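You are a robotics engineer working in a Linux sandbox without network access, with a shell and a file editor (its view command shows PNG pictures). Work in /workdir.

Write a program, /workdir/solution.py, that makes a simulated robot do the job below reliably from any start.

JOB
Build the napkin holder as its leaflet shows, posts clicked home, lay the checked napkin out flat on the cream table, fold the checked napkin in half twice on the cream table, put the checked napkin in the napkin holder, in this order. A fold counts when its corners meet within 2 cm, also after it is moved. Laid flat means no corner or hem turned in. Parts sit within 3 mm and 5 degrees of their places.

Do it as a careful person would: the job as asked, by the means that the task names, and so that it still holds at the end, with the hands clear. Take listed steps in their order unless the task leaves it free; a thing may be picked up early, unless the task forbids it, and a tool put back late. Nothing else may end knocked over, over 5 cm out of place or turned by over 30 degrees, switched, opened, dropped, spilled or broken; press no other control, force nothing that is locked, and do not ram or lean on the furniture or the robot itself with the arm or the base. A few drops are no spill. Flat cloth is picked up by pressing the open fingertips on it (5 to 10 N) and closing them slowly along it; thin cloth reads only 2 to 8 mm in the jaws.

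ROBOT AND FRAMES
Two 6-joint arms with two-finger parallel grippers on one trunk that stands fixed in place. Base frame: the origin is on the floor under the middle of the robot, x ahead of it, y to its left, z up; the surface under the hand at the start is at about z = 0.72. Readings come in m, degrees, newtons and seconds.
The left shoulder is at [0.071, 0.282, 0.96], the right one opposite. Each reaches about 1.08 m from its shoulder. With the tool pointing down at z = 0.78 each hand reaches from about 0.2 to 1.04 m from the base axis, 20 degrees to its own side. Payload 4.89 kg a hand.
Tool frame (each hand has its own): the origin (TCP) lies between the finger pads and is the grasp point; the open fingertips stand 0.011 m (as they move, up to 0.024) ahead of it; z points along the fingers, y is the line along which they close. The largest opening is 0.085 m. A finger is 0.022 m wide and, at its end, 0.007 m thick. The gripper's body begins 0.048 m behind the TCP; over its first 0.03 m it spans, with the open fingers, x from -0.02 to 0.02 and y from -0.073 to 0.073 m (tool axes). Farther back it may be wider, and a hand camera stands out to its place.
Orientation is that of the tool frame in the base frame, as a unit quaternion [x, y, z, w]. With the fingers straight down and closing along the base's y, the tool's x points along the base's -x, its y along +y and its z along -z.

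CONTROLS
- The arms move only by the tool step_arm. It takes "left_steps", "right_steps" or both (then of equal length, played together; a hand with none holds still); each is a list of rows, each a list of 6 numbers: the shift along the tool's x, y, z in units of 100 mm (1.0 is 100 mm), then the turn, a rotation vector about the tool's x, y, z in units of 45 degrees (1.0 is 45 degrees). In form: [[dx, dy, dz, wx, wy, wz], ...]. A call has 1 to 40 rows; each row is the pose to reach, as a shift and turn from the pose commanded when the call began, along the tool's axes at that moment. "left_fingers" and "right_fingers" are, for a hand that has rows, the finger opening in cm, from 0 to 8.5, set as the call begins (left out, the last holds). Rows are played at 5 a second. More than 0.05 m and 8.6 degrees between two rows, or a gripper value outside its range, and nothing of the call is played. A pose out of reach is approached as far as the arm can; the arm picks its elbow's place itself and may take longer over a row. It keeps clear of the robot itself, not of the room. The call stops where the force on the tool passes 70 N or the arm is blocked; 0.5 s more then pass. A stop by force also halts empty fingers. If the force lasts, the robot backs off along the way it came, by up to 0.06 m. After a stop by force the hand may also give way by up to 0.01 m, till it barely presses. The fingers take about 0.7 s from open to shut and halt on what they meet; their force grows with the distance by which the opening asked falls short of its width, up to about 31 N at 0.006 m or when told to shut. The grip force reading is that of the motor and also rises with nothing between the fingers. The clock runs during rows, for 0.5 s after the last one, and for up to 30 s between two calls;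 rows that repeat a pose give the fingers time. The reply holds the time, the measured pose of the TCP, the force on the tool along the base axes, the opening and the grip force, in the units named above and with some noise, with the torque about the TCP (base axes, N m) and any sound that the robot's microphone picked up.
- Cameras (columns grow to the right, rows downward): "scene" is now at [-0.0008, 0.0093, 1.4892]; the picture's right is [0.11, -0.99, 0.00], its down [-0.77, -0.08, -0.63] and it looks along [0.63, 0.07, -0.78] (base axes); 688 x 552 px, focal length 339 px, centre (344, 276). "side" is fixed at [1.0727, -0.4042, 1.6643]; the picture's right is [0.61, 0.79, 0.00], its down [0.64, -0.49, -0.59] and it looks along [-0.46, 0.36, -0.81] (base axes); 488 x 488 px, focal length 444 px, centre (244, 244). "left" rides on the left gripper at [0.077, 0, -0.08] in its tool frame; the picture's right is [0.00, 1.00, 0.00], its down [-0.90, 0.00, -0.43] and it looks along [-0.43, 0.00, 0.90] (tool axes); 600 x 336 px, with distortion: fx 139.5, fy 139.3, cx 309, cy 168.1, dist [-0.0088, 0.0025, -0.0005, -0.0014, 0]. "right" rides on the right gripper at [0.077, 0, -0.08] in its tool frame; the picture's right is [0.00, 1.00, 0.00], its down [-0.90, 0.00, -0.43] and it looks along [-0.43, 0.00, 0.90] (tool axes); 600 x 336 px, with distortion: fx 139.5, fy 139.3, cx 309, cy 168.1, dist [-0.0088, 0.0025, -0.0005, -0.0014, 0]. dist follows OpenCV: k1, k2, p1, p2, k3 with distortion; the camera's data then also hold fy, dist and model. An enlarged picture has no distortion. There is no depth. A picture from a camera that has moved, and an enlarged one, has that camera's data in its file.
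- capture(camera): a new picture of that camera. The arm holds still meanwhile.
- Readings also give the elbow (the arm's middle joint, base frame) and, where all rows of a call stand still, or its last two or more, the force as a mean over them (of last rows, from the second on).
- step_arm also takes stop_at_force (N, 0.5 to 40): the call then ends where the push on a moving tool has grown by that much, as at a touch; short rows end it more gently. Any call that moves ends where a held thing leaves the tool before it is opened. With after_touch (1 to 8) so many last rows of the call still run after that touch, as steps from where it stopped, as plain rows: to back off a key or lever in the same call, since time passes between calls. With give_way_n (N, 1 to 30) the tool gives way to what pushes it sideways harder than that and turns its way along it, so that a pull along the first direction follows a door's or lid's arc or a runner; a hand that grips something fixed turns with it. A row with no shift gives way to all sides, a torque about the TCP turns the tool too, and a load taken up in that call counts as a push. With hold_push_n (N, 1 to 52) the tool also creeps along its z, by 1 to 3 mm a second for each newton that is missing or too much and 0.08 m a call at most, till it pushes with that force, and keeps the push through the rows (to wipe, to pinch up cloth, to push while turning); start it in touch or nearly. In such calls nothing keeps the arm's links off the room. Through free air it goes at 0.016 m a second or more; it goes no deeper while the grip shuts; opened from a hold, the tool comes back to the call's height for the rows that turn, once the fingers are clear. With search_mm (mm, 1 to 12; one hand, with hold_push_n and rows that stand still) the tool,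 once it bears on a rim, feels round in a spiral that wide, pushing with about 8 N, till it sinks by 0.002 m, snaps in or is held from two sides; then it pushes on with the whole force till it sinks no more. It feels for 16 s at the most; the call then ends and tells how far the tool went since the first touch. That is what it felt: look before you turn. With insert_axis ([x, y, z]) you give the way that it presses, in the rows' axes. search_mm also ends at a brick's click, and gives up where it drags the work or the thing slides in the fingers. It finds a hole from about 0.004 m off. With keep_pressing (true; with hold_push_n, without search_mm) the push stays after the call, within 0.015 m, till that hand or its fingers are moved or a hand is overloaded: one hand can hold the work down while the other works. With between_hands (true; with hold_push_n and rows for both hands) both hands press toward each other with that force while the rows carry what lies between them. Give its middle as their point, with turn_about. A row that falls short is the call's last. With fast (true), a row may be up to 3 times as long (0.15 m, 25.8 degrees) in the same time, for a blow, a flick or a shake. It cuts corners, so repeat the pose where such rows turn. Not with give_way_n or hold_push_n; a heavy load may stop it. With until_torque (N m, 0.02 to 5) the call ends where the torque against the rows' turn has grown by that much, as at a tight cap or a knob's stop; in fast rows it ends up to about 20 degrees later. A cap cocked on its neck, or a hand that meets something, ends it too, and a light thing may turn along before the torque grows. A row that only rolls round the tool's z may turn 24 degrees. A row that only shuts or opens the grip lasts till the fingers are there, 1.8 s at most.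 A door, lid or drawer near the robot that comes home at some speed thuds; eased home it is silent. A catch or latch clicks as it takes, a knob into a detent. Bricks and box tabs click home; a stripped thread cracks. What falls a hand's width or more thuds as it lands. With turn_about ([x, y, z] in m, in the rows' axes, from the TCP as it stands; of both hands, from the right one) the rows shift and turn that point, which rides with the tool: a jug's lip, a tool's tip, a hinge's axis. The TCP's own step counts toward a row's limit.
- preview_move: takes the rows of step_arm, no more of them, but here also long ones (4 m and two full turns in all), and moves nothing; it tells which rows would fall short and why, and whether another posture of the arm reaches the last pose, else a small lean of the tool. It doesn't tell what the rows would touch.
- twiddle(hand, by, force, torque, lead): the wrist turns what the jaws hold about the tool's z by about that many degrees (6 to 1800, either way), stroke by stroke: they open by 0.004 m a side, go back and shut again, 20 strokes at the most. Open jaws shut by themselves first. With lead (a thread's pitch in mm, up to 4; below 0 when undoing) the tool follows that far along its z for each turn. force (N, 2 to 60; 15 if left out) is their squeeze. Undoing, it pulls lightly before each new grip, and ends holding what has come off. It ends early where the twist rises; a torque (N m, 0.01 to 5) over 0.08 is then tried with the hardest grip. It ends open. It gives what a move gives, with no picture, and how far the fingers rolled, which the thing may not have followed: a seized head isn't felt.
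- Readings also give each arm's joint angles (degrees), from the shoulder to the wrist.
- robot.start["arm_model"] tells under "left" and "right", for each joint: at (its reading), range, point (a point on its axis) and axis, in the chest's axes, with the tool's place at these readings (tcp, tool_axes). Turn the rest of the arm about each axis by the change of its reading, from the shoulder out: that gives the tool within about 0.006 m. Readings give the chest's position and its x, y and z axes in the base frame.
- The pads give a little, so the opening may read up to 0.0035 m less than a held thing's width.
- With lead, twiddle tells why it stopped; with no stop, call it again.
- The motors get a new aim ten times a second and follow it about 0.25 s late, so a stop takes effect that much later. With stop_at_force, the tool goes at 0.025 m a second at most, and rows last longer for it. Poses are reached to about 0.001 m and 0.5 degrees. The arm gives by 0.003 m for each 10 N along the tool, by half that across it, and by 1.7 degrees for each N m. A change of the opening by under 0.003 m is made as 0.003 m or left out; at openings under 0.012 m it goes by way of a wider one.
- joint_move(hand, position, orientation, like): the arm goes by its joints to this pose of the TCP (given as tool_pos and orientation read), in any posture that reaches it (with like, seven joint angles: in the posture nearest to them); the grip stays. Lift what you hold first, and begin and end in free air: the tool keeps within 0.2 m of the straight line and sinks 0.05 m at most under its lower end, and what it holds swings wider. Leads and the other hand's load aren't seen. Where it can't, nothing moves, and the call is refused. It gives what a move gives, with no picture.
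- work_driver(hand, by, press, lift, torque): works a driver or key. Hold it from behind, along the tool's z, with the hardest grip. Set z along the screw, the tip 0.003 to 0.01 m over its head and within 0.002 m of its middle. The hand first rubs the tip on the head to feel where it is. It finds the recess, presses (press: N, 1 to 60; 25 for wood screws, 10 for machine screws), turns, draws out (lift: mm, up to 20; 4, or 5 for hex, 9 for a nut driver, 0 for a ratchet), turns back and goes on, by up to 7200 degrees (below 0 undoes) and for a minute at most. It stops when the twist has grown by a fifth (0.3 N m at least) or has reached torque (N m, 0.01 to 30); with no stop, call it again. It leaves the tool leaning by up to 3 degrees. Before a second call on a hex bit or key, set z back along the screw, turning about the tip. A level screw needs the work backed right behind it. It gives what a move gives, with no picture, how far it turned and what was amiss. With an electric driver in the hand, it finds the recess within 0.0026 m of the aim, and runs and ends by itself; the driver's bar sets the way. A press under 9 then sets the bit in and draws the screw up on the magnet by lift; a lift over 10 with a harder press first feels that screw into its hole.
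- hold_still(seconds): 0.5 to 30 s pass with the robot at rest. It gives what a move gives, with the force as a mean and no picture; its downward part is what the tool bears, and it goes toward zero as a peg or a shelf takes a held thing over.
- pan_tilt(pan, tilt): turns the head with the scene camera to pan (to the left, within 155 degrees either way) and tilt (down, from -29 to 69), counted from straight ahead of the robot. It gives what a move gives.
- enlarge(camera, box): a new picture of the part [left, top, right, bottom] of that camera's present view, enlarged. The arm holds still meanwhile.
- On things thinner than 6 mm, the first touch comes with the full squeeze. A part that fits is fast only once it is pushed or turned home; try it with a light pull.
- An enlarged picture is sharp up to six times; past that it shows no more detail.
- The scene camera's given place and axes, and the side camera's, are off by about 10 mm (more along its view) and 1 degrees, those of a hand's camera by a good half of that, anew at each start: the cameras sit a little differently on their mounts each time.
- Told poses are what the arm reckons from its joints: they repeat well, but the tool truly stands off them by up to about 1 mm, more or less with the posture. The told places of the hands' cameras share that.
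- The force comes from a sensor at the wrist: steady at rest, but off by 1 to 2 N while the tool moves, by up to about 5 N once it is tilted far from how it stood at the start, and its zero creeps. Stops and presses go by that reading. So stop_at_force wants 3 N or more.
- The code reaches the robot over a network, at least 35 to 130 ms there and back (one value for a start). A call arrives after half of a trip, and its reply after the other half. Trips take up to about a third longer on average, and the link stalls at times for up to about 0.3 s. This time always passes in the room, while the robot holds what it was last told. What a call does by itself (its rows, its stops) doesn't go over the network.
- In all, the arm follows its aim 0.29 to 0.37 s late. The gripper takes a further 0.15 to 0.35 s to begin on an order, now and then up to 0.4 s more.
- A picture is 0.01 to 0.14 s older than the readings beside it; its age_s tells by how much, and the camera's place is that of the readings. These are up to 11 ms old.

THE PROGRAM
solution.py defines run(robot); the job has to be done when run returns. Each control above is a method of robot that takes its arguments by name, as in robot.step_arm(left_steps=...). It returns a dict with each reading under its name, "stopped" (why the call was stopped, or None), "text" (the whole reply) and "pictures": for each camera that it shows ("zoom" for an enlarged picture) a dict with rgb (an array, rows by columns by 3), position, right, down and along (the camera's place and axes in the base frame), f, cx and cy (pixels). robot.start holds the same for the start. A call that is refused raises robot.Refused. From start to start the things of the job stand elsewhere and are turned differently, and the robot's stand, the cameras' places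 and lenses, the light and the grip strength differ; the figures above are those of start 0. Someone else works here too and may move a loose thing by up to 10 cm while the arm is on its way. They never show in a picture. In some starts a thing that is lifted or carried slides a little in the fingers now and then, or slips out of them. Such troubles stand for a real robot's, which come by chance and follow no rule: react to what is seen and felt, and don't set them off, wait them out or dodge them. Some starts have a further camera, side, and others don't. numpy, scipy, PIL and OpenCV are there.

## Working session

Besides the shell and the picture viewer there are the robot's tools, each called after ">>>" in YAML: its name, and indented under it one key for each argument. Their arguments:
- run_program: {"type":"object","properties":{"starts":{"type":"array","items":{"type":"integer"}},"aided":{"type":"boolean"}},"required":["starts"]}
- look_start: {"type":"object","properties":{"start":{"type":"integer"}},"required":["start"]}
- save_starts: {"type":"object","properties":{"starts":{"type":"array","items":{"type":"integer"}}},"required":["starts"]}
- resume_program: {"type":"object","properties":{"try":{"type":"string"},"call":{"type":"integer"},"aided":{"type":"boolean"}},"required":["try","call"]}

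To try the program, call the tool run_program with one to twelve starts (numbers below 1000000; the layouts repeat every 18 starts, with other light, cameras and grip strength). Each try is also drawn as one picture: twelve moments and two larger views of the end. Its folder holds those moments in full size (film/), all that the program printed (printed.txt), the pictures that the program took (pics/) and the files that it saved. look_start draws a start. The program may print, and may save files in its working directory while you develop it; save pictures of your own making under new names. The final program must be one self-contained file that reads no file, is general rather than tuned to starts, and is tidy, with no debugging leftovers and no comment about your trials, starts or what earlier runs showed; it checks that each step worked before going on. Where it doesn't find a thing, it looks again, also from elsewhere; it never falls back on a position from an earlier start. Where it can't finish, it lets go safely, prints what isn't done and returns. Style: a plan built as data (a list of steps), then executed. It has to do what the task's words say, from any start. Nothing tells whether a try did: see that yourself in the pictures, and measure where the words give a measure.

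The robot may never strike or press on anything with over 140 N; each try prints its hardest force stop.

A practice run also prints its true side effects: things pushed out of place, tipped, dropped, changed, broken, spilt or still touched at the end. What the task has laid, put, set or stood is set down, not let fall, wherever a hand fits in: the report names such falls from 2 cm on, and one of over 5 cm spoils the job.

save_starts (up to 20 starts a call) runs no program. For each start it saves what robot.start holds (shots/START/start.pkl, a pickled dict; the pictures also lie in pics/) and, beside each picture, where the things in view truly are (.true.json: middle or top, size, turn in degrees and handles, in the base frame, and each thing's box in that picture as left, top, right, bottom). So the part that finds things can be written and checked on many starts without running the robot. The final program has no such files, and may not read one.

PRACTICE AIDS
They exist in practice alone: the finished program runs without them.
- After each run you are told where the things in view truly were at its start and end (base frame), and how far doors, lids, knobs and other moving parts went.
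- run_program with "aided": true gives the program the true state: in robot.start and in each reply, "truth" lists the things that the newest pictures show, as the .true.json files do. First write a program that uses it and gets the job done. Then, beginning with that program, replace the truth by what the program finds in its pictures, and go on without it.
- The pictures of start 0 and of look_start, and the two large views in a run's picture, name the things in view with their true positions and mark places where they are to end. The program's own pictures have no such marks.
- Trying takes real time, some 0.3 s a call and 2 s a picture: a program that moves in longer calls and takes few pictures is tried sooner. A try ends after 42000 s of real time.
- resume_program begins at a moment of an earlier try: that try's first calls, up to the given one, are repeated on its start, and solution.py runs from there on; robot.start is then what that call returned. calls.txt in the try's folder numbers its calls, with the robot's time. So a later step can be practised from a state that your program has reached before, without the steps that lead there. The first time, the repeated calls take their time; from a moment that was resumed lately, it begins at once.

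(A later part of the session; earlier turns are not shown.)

```bash
cd /workdir; cat src/outline.py src/room.py src/eye.py
```

```text
# ---------------------------------------------------------------- the napkin's outline

SIDE, CHECK, BLUR = 0.331, 0.083, 0.0035
Tip = collections.namedtuple("Tip", "place out angle")


class Outline:
    """The napkin as it lies, seen from above: `mask` and `stripes` are maps on the plan."""

    def __init__(self, plan, mask, stripes):
        contours, _ = cv2.findContours(mask.astype(np.uint8), cv2.RETR_EXTERNAL, cv2.CHAIN_APPROX_NONE)
        rim = ndimage.gaussian_filter1d(plan.places(max(contours, key=len)[:, 0, ::-1]), 1.0, axis=0, mode="wrap")
        along = np.cumsum(np.linalg.norm(rim - np.roll(rim, 1, 0), axis=1))
        self.rim = np.column_stack([np.interp(np.arange(along[0], along[-1], 0.002), along, v) for v in rim.T])
        self.plan, self.mask, self.stripes = plan, mask, stripes & mask
        self.middle = plan.places(np.argwhere(mask).mean(0))
        self.share = mask.sum() * plan.cell ** 2 / SIDE ** 2
        self.depths = (ndimage.distance_transform_edt(mask) - ndimage.distance_transform_edt(~mask)) * plan.cell

    def depth(self, points):
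        """How far the points lie inside the outline."""
        return ndimage.map_coordinates(self.depths, self.plan.cells(np.atleast_2d(points)).T, order=1, mode="nearest")

    def edge(self, point, way):
        """Where the cloth ends on the way from the point."""
        ray = point + np.outer(np.arange(0, SIDE, 0.001), unit(way))
        return ray[np.argmax(self.depth(ray) < 0)] - unit(way) * BLUR

    def tip(self, way):
        """The outline's farthest point that way, the way in which it points and its angle."""
        place, cloth = self.rim[np.argmax(self.rim @ way)], self.plan.places(np.argwhere(self.mask))
        near = cloth[np.linalg.norm(cloth - place, axis=1) < 0.06]
        out = unit(place - near.mean(0))
        return Tip(place - out * BLUR, out, len(near) * self.plan.cell ** 2 / (np.pi * 0.06 ** 2) * 360)

    def top_corner(self, tip):
        """The top layer's corner: that tip, unless two stripes that cross one check from it show it to lie farther in."""
        places = Plan(tip.place, 0.07, 0.002, tip.place[2]).grid().reshape(-1, 3)
        places = places[(np.linalg.norm(places - tip.place, axis=1) < 0.07) & (self.depth(places) > -0.018)]
        stripes, run, fits = ndimage.gaussian_filter(self.stripes.astype(float), 1.5), np.arange(0.012, 0.145, 0.004), []
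        for angle, skew in itertools.product(range(-27, 28, 3), (-4, -2, 0, 2, 4)):
            a, b = (direction(heading(-tip.out) + angle + side * (45 + skew)) for side in (1, -1))
            lines = places[:, None, None] + np.array([CHECK * a + np.outer(run, b), CHECK * b + np.outer(run, a)])
            found = ndimage.map_coordinates(stripes, np.moveaxis(self.plan.cells(lines), -1, 0), order=1).mean(2)
            scores = np.sqrt(found.prod(1)) - 2.5 * np.linalg.norm(places - tip.place, axis=1)
            fits.append((scores.max(), Tip(places[scores.argmax()] + unit(a + b) * BLUR, -unit(a + b), 90 + 2 * skew)))
        score, corner = max(fits, key=lambda fit: fit[0])
        return corner if score > 0.3 and norm(corner.place - tip.place) > 0.02 and self.depth(corner.place)[0] > 0.01 else tip

    def band(self, angle):
        """The middle of the napkin along that heading if its hems ran across it, and how well the stripes agree."""
        normal = direction(angle)
        rim = (self.rim - self.middle) @ normal
        stripes = (self.plan.places(np.argwhere(self.stripes)) - self.middle) @ normal
        spare = (SIDE - np.ptp(rim)) / 2
        middles = (rim.max() + rim.min()) / 2 + np.linspace(-1, 1, 41) * max(spare, 0)

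        def near(values, line):
            return np.exp(-((values - middles[:, None] - line) / 0.005) ** 2).sum(1)

        scores = sum(near(stripes, k * CHECK) for k in (-1, 0, 1)) + sum(near(rim, k * SIDE / 2) for k in (-1, 1))
        return scores.max() * ramp(spare, -0.02, -0.003), angle, middles[scores.argmax()]

    def corners(self):
        """Where the four corners would be, in turn, if nothing were turned in."""
        first = max(self.band(angle) for angle in np.arange(0, 180, 1.5))
        first = max(self.band(first[1] + angle) for angle in np.arange(-1, 1.1, 0.5))
        second = max(self.band(first[1] + 90 + angle) for angle in np.arange(-8, 8.1, 0.5))
        normals = np.array([direction(first[1]), direction(second[1]), UP])
        return np.array([self.middle + np.linalg.solve(normals, (first[2] + a * SIDE / 2, second[2] + b * SIDE / 2, 0))
                         for a, b in ((1, 1), (-1, 1), (-1, -1), (1, -1))])

    def gaps(self):
        """Points along the hems' proper places, corners first, as (distance from the cloth, point, way out)."""
        centre, found = self.corners.mean(0), []
        for share, (corner, following) in itertools.product(np.arange(8) / 8, zip(self.corners, np.roll(self.corners, -1, 0))):
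            point = corner + share * (following - corner)
            out = unit((corner + following) / 2 - centre) if share else unit(corner - centre)
            nearest = self.rim[np.linalg.norm(self.rim - point, axis=1).argmin()]
            found.append((-self.depth(point)[0], point, unit(out * 0.008 + point - nearest)))
        return found

    @property
    def flat(self):
        first, second = (unit(self.corners[0] - self.corners[k]) for k in (1, 3))
        return self.share > 0.975 and abs(first @ second) < 0.045 and max(gap for gap, _, _ in self.gaps()) < 0.0085

    def box(self):
        """The middle of the smallest rectangle around the outline and its two sides as vectors, the longer first."""
        corners = self.plan.places(cv2.boxPoints(cv2.minAreaRect(self.plan.cells(self.rim).astype(np.float32))))
        return corners.mean(0), *sorted((corners[1] - corners[0], corners[2] - corners[1]), key=norm, reverse=True)

    def measures(self, length, width, over):
        """Is it a rectangle of that size, larger by `over` at most?"""
        _, long, short = self.box()
        return (all(-0.025 < excess < over for excess in (norm(long) - length, norm(short) - width))
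                and self.share * SIDE ** 2 > 0.85 * norm(long) * norm(short))


def blueness(view, points):
    """How much bluer than the table the points look; NaN where they are out of the picture or behind the fingers."""
    red, _, blue = untinted(view)
    rays = (points - view.place) @ view.fingers[0][1][:3, :3]
    return np.where(-rays[..., 0] < 0.65 * rays[..., 2], view.sample(view.project(points), blue - red), np.nan)


def trace(view, middle, allowed):
    """The outline of the napkin about the middle and at its height, or None, and whether all of it shows. `allowed` tells
    at which points it may lie."""
    plan = Plan(middle, 0.45, 0.002, middle[2] + 0.003)
    places = plan.grid()
    blue, red = blueness(view, places), np.nan_to_num(plan.draw(view, view.logs[..., 0]))
    shown, pale = np.isfinite(blue), red > np.percentile(view.logs[..., 0], 90) - 0.65
    # The stripes are hardly bluer than the plate, but far paler.
    blue = np.where(shown & allowed(places) & (pale | (blue > 0.42)), blue, 0)
    core = ndimage.binary_opening(blue > 0.42, iterations=2)
    labels, count = ndimage.label(ndimage.binary_dilation(core, iterations=5))
    if not count:
        return None, False
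    near = labels == 1 + ndimage.sum(core, labels, range(1, count + 1)).argmax()
    mask = ndimage.binary_fill_holes(ndimage.binary_closing(near & (blue > 0.15), iterations=2))
    mask = ndimage.binary_opening(mask)
    if mask.sum() * plan.cell ** 2 < 0.004:
        return None, False
    stripes = cv2.morphologyEx(red, cv2.MORPH_TOPHAT, np.ones((7, 7))) > 0.25
    return Outline(plan, mask, stripes), bool(ndimage.binary_erosion(shown, iterations=3)[mask].all())


# ---------------------------------------------------------------- a place for the napkin

def bare_cells(view, plan):
    """Where the view shows smooth table or the napkin."""
    maps = colour_maps(view)
    grain = np.hypot(*np.gradient(cv2.GaussianBlur(view.logs[..., 1], (0, 0), 0.8)))
    napkin = ndimage.binary_opening(plan.draw(view, maps["napkin"]) > 0.5, iterations=2)
    smooth = plan.draw(view, maps["table"] * ramp(grain, 0.05, 0.025)) > 0.5
    return ndimage.binary_opening(smooth | ndimage.binary_dilation(napkin, iterations=10), np.ones((13, 13)))


def survey(bench):
    """Find how far the things behind the holder reach; tells how far the holder can slide to the right."""
    holder = bench.holder[:3, 3]
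    plan = Plan(holder, 0.9, 0.005)
    places = plan.grid()
    free = on_holder(bench, places, 0.035)
    for y in (-0.35, 0, 0.4):
        view = look_down(bench, at_height(holder + LEFT * y, TABLE), 0.5)
        free |= bare_cells(view, plan)
        dbg(view, 'map')
    taken = ~ndimage.binary_closing(free, iterations=3) & (inside(bench.table, places) > 0.04)
    taken = places[ndimage.binary_opening(taken, np.ones((5, 5)))] - holder
    behind = taken[(taken[:, 0] > 0.12) & (taken[:, 0] < 0.26) & (np.abs(taken[:, 1]) < 0.45)] + holder
    if len(behind):
        bench.back, bench.back_end = max(bench.back, behind[:, 0].min()), behind[:, 1].max() + 0.02
    beside = taken[(np.abs(taken[:, 0]) < 0.1) & (taken[:, 1] < 0)]
    return min(0.45, -beside[:, 1].max(initial=-1) - SLAB.half[0] - 0.02)


def leeway(points, blocks):
    """How far the points on the table stay from the blocks."""
    return room_around(np.c_[points[:, :2], np.full(len(points), TABLE + 0.01), np.zeros(len(points))], blocks)


def clearance(bench, points, blocks):
    """How far the points on the table stay from its edge and from the blocks."""
    return min(inside(bench.table, points).min(), leeway(points, blocks))


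def rim_of(middle, along, length, width):
    """Points round a rectangle whose length lies along that way."""
    spots = np.array([(a, b) for a in (-0.5, 0, 0.5) for b in (-0.5, 0, 0.5)])
    return middle + spots @ (along * length, np.cross(UP, along) * width)


def strain(bench, spot):
    """How awkward it is for the arms to work on a napkin that is spread out about the spot."""
    total = 0.0
    for hand, side in SIDES.items():
        near, far = (norm(at_height(spot + vec(x, side * SIDE / 2, 0) - bench.rig.arms[hand].root, 0))
                     for x in (-SIDE / 2, SIDE / 2))
        total += (max(0, far - 0.8) / 0.1) ** 2 + (max(0, 0.45 - near) / 0.07) ** 2
    return total + (max(0, 0.57 - spot[0]) / 0.06) ** 2 + (max(0, abs(spot[1]) - 0.05) / 0.12) ** 2


def make_room(bench):
    """Choose a free spot for the napkin that both hands reach, and slide the holder to the right of it."""
    bench.heap = None
    check_holder(bench)
    run, holder, blocks = survey(bench), bench.holder[:3, 3], bench.fixtures()[1:]

    def cost(spot):
        shift = max(0, holder[1] - spot[1] + 0.43)
        spare = clearance(bench, rim_of(spot, AHEAD, SIDE, SIDE + 0.08), blocks)
        if spare < 0.01 or shift > run + 0.07:
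            return np.inf
        return strain(bench, spot) + shift + 20 * max(0, shift - run) + 40 * max(0, 0.035 - spare)

    bench.spot = min(Plan(holder, 0.6, 0.015).grid().reshape(-1, 3), key=cost)
    if cost(bench.spot) == np.inf:
        raise Trouble("there is no room on the table for the napkin")
    shift = min(run, holder[1] - bench.spot[1] + 0.43)
    note('room', bench.spot, 'run', run, 'shift', shift, 'back', bench.back, bench.back_end, 'holder', holder)
    if shift > 0.025:
        pull_holder(bench, RIGHT_SLAT, -LEFT * shift - AHEAD * min(0.03, shift / 4))


# ---------------------------------------------------------------- pictures

class View:
    """An undistorted picture; `frame` holds the camera's place and its right, down and along axes."""

    def __init__(self, picture, trim=np.eye(4), white=None):
        self.rgb, self.white = picture["rgb"], white
        self.told = camera_frame(picture)
        self.frame = self.told @ trim
        self.f, self.centre = picture["f"], vec(picture["cx"], picture["cy"]) - 0.5
        self.logs = np.log(cv2.GaussianBlur(self.rgb.astype(np.float32), (0, 0), 0.7) + 12)
        self.fingers = []

    @property
    def place(self):
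        return self.frame[:3, 3]

    def project(self, points):
        local = (np.asarray(points) - self.place) @ self.frame[:3, :3]
        return self.centre + self.f * local[..., :2] / np.maximum(local[..., 2:], 1e-4)

    def scale(self, points):
        """Pixels to the metre at these points."""
        return self.f / np.maximum((points - self.place) @ self.frame[:3, 2], 0.02)

    def sample(self, pixels, image=None):
        """Colours at the pixels; NaN outside the picture."""
        image = self.rgb.astype(np.float32) if image is None else image
        grid = pixels.astype(np.float32).reshape(len(pixels), -1, 2)
        colours = cv2.remap(image, grid, None, cv2.INTER_LINEAR, borderValue=(np.nan,) * 3)
        return colours.reshape(pixels.shape[:-1] + image.shape[2:])


def camera_frame(picture):
    axes = np.column_stack([picture["right"], picture["down"], picture["along"]])
    return pose(picture["position"], Rotation.from_matrix(axes).as_matrix())


class Eye:
    """The camera on one hand; `trim` corrects its told place and `white` is the table's tint in it."""

    def __init__(self, rig, hand):
        self.rig, self.hand = rig, hand
        self.lens = View(rig.robot.start["pictures"][hand])
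        self.mount = np.linalg.inv(rig.tool(hand)) @ self.lens.told
        self.trim, self.white = np.eye(4), None

    def look(self, points=None):
        """An enlarged picture that takes in the points as far as it can, or else the whole view."""
        tool, size = self.rig.tool(self.hand), vec(*self.lens.rgb.shape[1::-1])
        low, high = vec(0, 0), size
        if points is not None:
            self.lens.frame = tool @ self.mount @ self.trim
            pixels = self.lens.project(points).clip(0, size)
            low, high = pixels.min(0), pixels.max(0)
        half = np.maximum((high - low) / 2, 24)
        middle = ((low + high) / 2).clip(half, size - half)
        box = np.r_[np.floor(middle - half), np.ceil(middle + half)].astype(int).tolist()
        picture = self.rig.call("enlarge", camera=self.hand, box=box)["pictures"]["zoom"]
        # The camera's place is reckoned from the tool's reading, so that the two can't disagree.
        place = self.rig.place(self.hand) + camera_frame(picture)[:3, :3] @ self.mount[:3, :3].T @ self.mount[:3, 3]
        view = View({**picture, "position": place}, self.trim, self.white)
        view.fingers = [(fingers_shape(round(self.rig.opening(self.hand), 3)), tool)]
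        if self.white is None:
            view.white = self.white = table_white(view)
        return view

    def aim(self, target, distance, axes, slope=0.2):
        """The tool pose with these axes whose camera sees the target, at that slope towards the fingers."""
        return pose(target - axes @ (unit((-slope, 0, 1)) * distance + self.mount[:3, 3]), axes)
```

```bash
cd /workdir; cat src/bench.py
```

```text
# ---------------------------------------------------------------- the work place and the ways through it

def block(middle, half, axes=None):
    return pose(middle, axes), np.asarray(half, float)


def block_of(shape, frame):
    return frame @ pose(shape.middle), shape.half


def room_around(balls, blocks):
    """The least distance between balls, rows of (middle, radius), and blocks."""
    frames, halves = np.array([b[0] for b in blocks]), np.array([b[1] for b in blocks])
    beyond = np.abs((balls[:, :3] - frames[:, None, :3, 3]) @ frames[:, :3, :3]) - halves[:, None]
    return float((np.linalg.norm(np.maximum(beyond, 0), axis=2) + np.minimum(beyond.max(2), 0) - balls[:, 3]).min())


@functools.cache
def hand_balls(opening):
    """Balls that fill the hand and its camera; the larger ones are oversized to keep them farther off."""
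    tip, y = tip_reach(opening), opening / 2
    half = [(x, y + 0.0035, tip - z, 0.0035) for x in (-0.008, 0, 0.008) for z in (0.003, 0.011)]
    half += [(x, y + 0.007, tip - z, 0.007) for x in (-0.004, 0.004) for z in (0.021, 0.033)]
    half += [(0, y + 0.016, tip - 0.052, 0.016), (0, 0.045 + opening / 8, -0.064, 0.024), (0, 0.015, -0.068, 0.024)]
    middle = [(0, 0, -0.105, 0.048), (0, 0, -0.15, 0.052), (0, 0, -0.2, 0.055), (0.083, 0, -0.09, 0.027)]
    return np.array(half + [(x, -y, z, r) for x, y, z, r in half] + middle)


class Part:
    def __init__(self, shape, frame):
        self.shape, self.frame = shape, frame

    @property
    def place(self):
        return self.frame[:3, 3]


class Load:
    """A part in a hand: `frame` is its frame in the tool's, `origin` where it was taken from."""

    def __init__(self, part, hand, grip, place):
        self.shape, self.origin, self.hand, self.grip = part.shape, part.frame, hand, grip
        self.frame = pose(place * (1, 0, 1), grip.frame[:3, :3].T)

    def tool(self, frame):
        """The tool pose that puts the part in that frame."""
        return frame @ np.linalg.inv(self.frame)


class Bench:
    """What is known of the table and the things on it; moves the hands past them."""

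    def __init__(self, robot):
        self.rig = Rig(robot)
        self.eyes = {hand: Eye(self.rig, hand) for hand in HANDS}
        self.holder = self.table = self.heap = self.load = None
        self.back, self.back_end = 2.0, 2.0
        self.spot = self.napkin = self.seen = self.trail = None
        self.hems, self.pinches, self.rounds, self.missed = [], [], [], []
        self.fitted, self.loose, self.clicked = {}, [], set()

    def things(self, skip=None):
        """The plate and the parts, as (shape, frame)."""
        if self.holder is None:
            return []
        return ([(PLATE, self.holder)] + [(shape, self.holder @ SEATS[seat]) for seat, shape in self.fitted.items()]
                + [(part.shape, part.frame) for part in self.loose if part is not skip])

    def fixtures(self):
        """The table, the robot's stand and trunk, and whatever stands behind the work and beside the table."""
        lean = turn((0, 1, 0), 30)
        blocks = [block((1, 0, TABLE - 1), (2, 2, 1)), block((-0.1, 0, 0.4), (0.28, 0.7, 0.4)), block((-0.2, 0, 0.5), (0.25, 0.06, 1)),
                  block(vec(self.back, self.back_end - 2, TABLE) + lean[:, 0], (1, 2, 0.33), lean)]
        if self.table is not None:
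            (near, _, _), (far, left, _) = self.table.min(0), self.table.max(0)
            blocks += [block((near + 1, left + 1.12, TABLE), (1, 1, 0.2)), block((far + 1.01, 0, TABLE + 1.11), (1, 3, 1))]
        return blocks

    def blocks(self, skip=None):
        """All that the hands have to miss: the fixtures and the things."""
        blocks = self.fixtures()
        blocks += [block_of(SLAB if shape is PLATE else shape, frame) for shape, frame in self.things(skip)]
        if self.holder is not None:
            blocks += [(self.holder @ pose(peg), vec(0.004, 0.004, 0.009)) for peg in PEGS]
        return blocks + ([] if self.heap is None else [self.heap])

    def carries(self, hand):
        return self.load is not None and self.load.hand == hand

    def room(self, hand, tool, opening, blocks, loaded=False):
        """The least distance of hand and wrist from the blocks; below 0 also where the arm can't take the pose."""
        arm = self.rig.arms[hand]
        if arm.margin(tool) < 4:
            return -1.0
        balls = hand_balls(round(opening, 3)).copy()
        if loaded and self.carries(hand):
            balls = np.r_[balls, np.insert(apply(self.load.frame, self.load.shape.hull), 3, 0.009, axis=1)]
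        balls[:, :3] = apply(tool, balls[:, :3])
        other_arm = block(arm.root * (1, -1, 1) + (0.09, 0, 0.24), (0.13, 0.14, 0.35))
        return room_around(np.r_[balls, np.c_[arm.solve(tool)[1][2:], np.full(3, 0.075)]], blocks + [other_arm])

    def passable(self, hand, stops, blocks):
        for begin, end in zip(stops, stops[1:]):
            between, angle = self.rig.arms[hand].line(begin, end)
            count = 2 + int(max(norm(end[:3, 3] - begin[:3, 3]) / 0.025, angle / 8))
            if min(self.room(hand, between(k / count), 0.06, blocks, True) for k in range(1, count)) < 0:
                return False
        return True

    def ways(self, hand, here, goal):
        """The stops between two poses, by ever higher ways; a part is carried low where it can be."""
        arm = self.rig.arms[hand]
        if self.carries(hand):
            yield [here, shifted(goal, UP * (here - goal)[2, 3])]
            yield [here, goal]
        for height in (0.83, 0.92, 1.05):
            first, last = (shifted(frame, UP * max(0, height - frame[2, 3])) for frame in (here, goal))
            yield [first, last]
            out = direction(heading((first + last)[:3, 3] - 2 * arm.root))
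            yield [first, pose(at_height(arm.root + out * 0.5, height + 0.05), facing((arm.yaw(first) + arm.yaw(last)) / 2)), last]

    def travel(self, hand, goal, fingers=None, speed=0.24):
        """Up, across and down to the goal, by the lowest way that is free."""
        here, blocks = self.rig.tool(hand), self.blocks()
        stops = next((stops for stops in self.ways(hand, here, goal) if self.passable(hand, stops, blocks)), None)
        if stops is None:
            raise Trouble(f"no free way for the {hand} hand")
        stops = [b for a, b in zip([here] + stops, stops + [goal]) if not np.allclose(a, b)]
        reply = self.rig.move(hand, *stops or [goal], fingers=fingers, speed=speed)
        if reply["stopped"] or norm(self.rig.place(hand) - goal[:3, 3]) > 0.01:
            raise Trouble(f"the {hand} hand did not get there: {reply['stopped']}")

    def park(self, hand):
        spot = vec(0.33, SIDES[hand] * 0.75, 1.08)
        if norm(self.rig.place(hand) - spot) > 0.05:
            self.travel(hand, pose(spot, facing(SIDES[hand] * 20)))

    def take_over(self, hand):
        """Get the other arm out of this one's way."""
        self.park(other(hand))

    def viewpoint(self, hand, target, distance, yaw=0.0):
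        """A pose from which the hand's camera sees the target from as straight above as the arm allows."""
        out, blocks = heading(target - self.rig.arms[hand].root), self.blocks()
        for lean in (-10, 0, 10, 20, 30, 40, 50):
            tool = self.eyes[hand].aim(target, distance, turn(direction(out - 90), lean) @ facing(yaw))
            if self.room(hand, tool, 0.085, blocks) > 0.02:
                return tool
        return None

    def view(self, hand, points, distance, yaw=0.0):
        """Go and look at the points from above."""
        tool = self.viewpoint(hand, np.mean(points, axis=0), distance, yaw)
        if tool is None:
            raise Trouble(f"the {hand} hand's camera can't get there")
        self.take_over(hand)
        self.travel(hand, tool, fingers=0.085)
        return self.eyes[hand].look(points)

    def nearer_hand(self, place):
        return min(HANDS, key=lambda hand: abs(norm(at_height(place - self.rig.arms[hand].root, 0)) - 0.5))

    def supports(self, middle, half, cell):
        """Points of a grid about `middle` on the table or on the plate."""
        places = Plan(middle, half, cell).grid().reshape(-1, 3)
        places = places[inside(self.table, places) > -0.01]
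        on_plate = np.abs(apply(np.linalg.inv(self.holder), places)[:, :2]).max(1) < SLAB.half[0]
        places[on_plate, 2] = self.holder[2, 3]
        return places


def apart(bench, tools):
    """The least distance between the two hands and arms in these poses."""
    balls, own = [], hand_balls(0.06)
    for hand, tool in tools.items():
        arm = bench.rig.arms[hand]
        joints = (arm.solve(tool) or (None, np.array([arm.root, apply(tool, -UP * arm.hand)])))[1]
        links = np.linspace(joints[:-1], joints[1:], 5).reshape(-1, 3)
        balls.append(np.r_[np.c_[apply(tool, own[:, :3]), own[:, 3]], np.c_[links, np.full(len(links), 0.072)]])
    first, second = balls[0][:, None], balls[1]
    return (np.linalg.norm((first - second)[..., :3], axis=2) - (first + second)[..., 3]).min()


def touching(point, axes, opening=0.0):
    """The tool pose whose fingertips stand over the point, with their lowest edge at its height."""
    drop = 0.011 * abs(axes[2, 0]) + (opening / 2 + 0.007) * abs(axes[2, 1])
    return pose(point + UP * drop - axes[:, 2] * tip_reach(opening), axes)


def area(middle, half, height=0.05):
    """The corners of a box that stands on the table."""
    return at_height(middle, TABLE + height / 2) + SIGNS * (half, half, height / 2)


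# ---------------------------------------------------------------- grips and regrips

SEATS = {("post", k): pose(PEGS[k] + UP * POST.half[2]) for k in range(4)}
SEATS |= {("slat", k): pose((PEGS[k] + PEGS[(k + 1) % 4]) / 2 + UP * 0.028, turn(UP, 90 * k)) for k in range(4)}
LEFT_SLAT, NEAR_SLAT, RIGHT_SLAT, FAR_SLAT = (("slat", k) for k in range(4))
SYMMETRIES = {POST: [pose((0, 0, 0), turn(UP, 90 * k)) for k in range(4)],
              SLAT: [np.diag([a, b, a * b, 1.0]) for a in (1, -1) for b in (1, -1)]}


class Grip:
    """A tool pose in a part's frame, as deep as the fingertips can go and stay within the part's outline."""

    def __init__(self, shape, closing, angle, shift=0.0, spare=0.003):
        y = np.eye(3)[closing]
        z = turn(y, angle) @ np.eye(3)[3 - closing]
        x, point = np.cross(y, z), vec(shift, 0, 0)
        ahead = np.abs(z) > 0.1
        depth = ((shape.half - spare - point * np.sign(z) - 0.011 * np.abs(x))[ahead] / np.abs(z[ahead])).min()
        self.frame = pose(point + z * (min(depth, 0.018) - TIP), np.column_stack([x, y, z]))
        self.width, self.centred = 2 * shape.half[closing], shift == 0
        self.cost = 12 * abs(shift) + 40 * (spare - 0.003)
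        ends = apply(np.linalg.inv(self.frame), shape.corners) - (0.077, 0, -0.08)
        self.cost += 0.6 * (np.degrees(np.arctan2(ends[:, 0], ends[:, 2])).max() > 21)


GRIPS = {POST: [Grip(POST, 1, quarter + angle) for quarter in (0, 90, 180, 270) for angle in (0, 20, 33, 45, 57, 70)],
         SLAT: [Grip(SLAT, 1, angle, shift, spare) for angle in (-40, -20, 0, 20, 40)
                for shift in (0, -0.03, 0.03, -0.06, 0.06) for spare in (0.006, 0.016)]
         + [Grip(SLAT, 2, angle, shift) for angle in (-20, 0, 20) for shift in (0, -0.03, 0.03, -0.06, 0.06)]}
PLAY = 0.011


def backed(tool, shape):
    """Where a hand waits and looks before it goes to that pose."""
    return shifted(tool, UP * (0.04 if shape is POST else 0.06) - tool[:3, 2] * 0.05)


def holds(bench, shape, frame, blocks, hands=HANDS, slant=0.3):
    """The ways to hold a part in that frame, closing about level: (hand, grip) -> (cost, tool pose)."""
    found = {}
    for symmetry, grip in itertools.product(SYMMETRIES[shape], GRIPS[shape]):
        tool = frame @ symmetry @ grip.frame
        if abs(tool[2, 1]) > slant or tool[2, 2] > -0.5:
            continue
        for hand in hands:
            arm, opening = bench.rig.arms[hand], grip.width + PLAY
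            margin = arm.margin(shifted(tool, UP * 0.1))
            if margin < 6 or bench.room(hand, tool, opening, blocks) < 0.001 or arm.margin(backed(tool, shape)) < 6:
                continue
            cost = (grip.cost + 1 + tool[2, 2] + max(0, 25 - margin) / 25 + 0.3 * (hand == "left")
                    + max(0, 0.012 - bench.room(hand, tool, opening, blocks[1:])) * 80)
            if cost < found.get((hand, grip), (np.inf,))[0]:
                found[hand, grip] = cost, tool
    return found


def best_leg(first, second):
    """The cheapest way to hold a part at both ends of a carry, as (cost, hand, grip, pick pose, put pose)."""
    legs = [(1 + first[key][0] + second[key][0], *key, first[key][1], second[key][1]) for key in first if key in second]
    return min(legs, key=lambda leg: leg[0], default=(np.inf,) + (None,) * 4)


def rests(bench, part, blocks):
    """Free frames in which the part could be put down for a new grip."""
    reach, plate = norm(part.shape.half) + 0.03, len(bench.fixtures())
    free = [place for place in bench.supports(bench.holder[:3, 3], 0.5, 0.05)
            if inside(bench.table, place) > reach and room_around(np.r_[place + UP * (reach + 0.002), reach][None], blocks) > 0
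            and room_around(np.r_[place + UP * 0.013, reach][None], blocks[1:plate] + blocks[plate + 1:]) > 0
            and abs(np.abs(apply(np.linalg.inv(bench.holder), place)[:2]).max() - SLAB.half[0]) > reach]
    spots = []
    for place in sorted(free, key=lambda place: norm(place - part.place) + norm(place - bench.holder[:3, 3])):
        if len(spots) < 5 and all(norm(place - spot) > 0.12 for spot in spots):
            spots.append(place)
    kinds = [(np.eye(3), yaw) for yaw in range(0, 90 if part.shape is POST else 180, 30)]
    kinds += [(LYING, yaw) for yaw in range(0, 360, 30) if part.shape is POST]
    return [resting(part.shape, turn(UP, yaw) @ axes, spot) for spot in spots for axes, yaw in kinds]


def route(bench, part, goal):
    """The cheapest way to get the part to the goal, with up to two regrips: its cost, its first leg and
    whether that leg ends at the goal."""
    blocks = bench.blocks(skip=part)
    start, end = holds(bench, part.shape, part.frame, blocks), holds(bench, part.shape, goal, blocks)
    direct = best_leg(start, end)
    options = [(direct[0], direct, True)]
    if start and end and direct[0] > 4:
        stops = [holds(bench, part.shape, frame, blocks) for frame in rests(bench, part, blocks)]
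        lasts = [best_leg(stop, end)[0] for stop in stops]
        for stop, last in zip(stops, lasts):
            first = best_leg(start, stop)
            if first[0] < np.inf:
                last = min([last] + [best_leg(stop, later)[0] + more for later, more in zip(stops, lasts) if more < last])
                options.append((first[0] + last, first, False))
    return min(options, key=lambda option: option[0])
```

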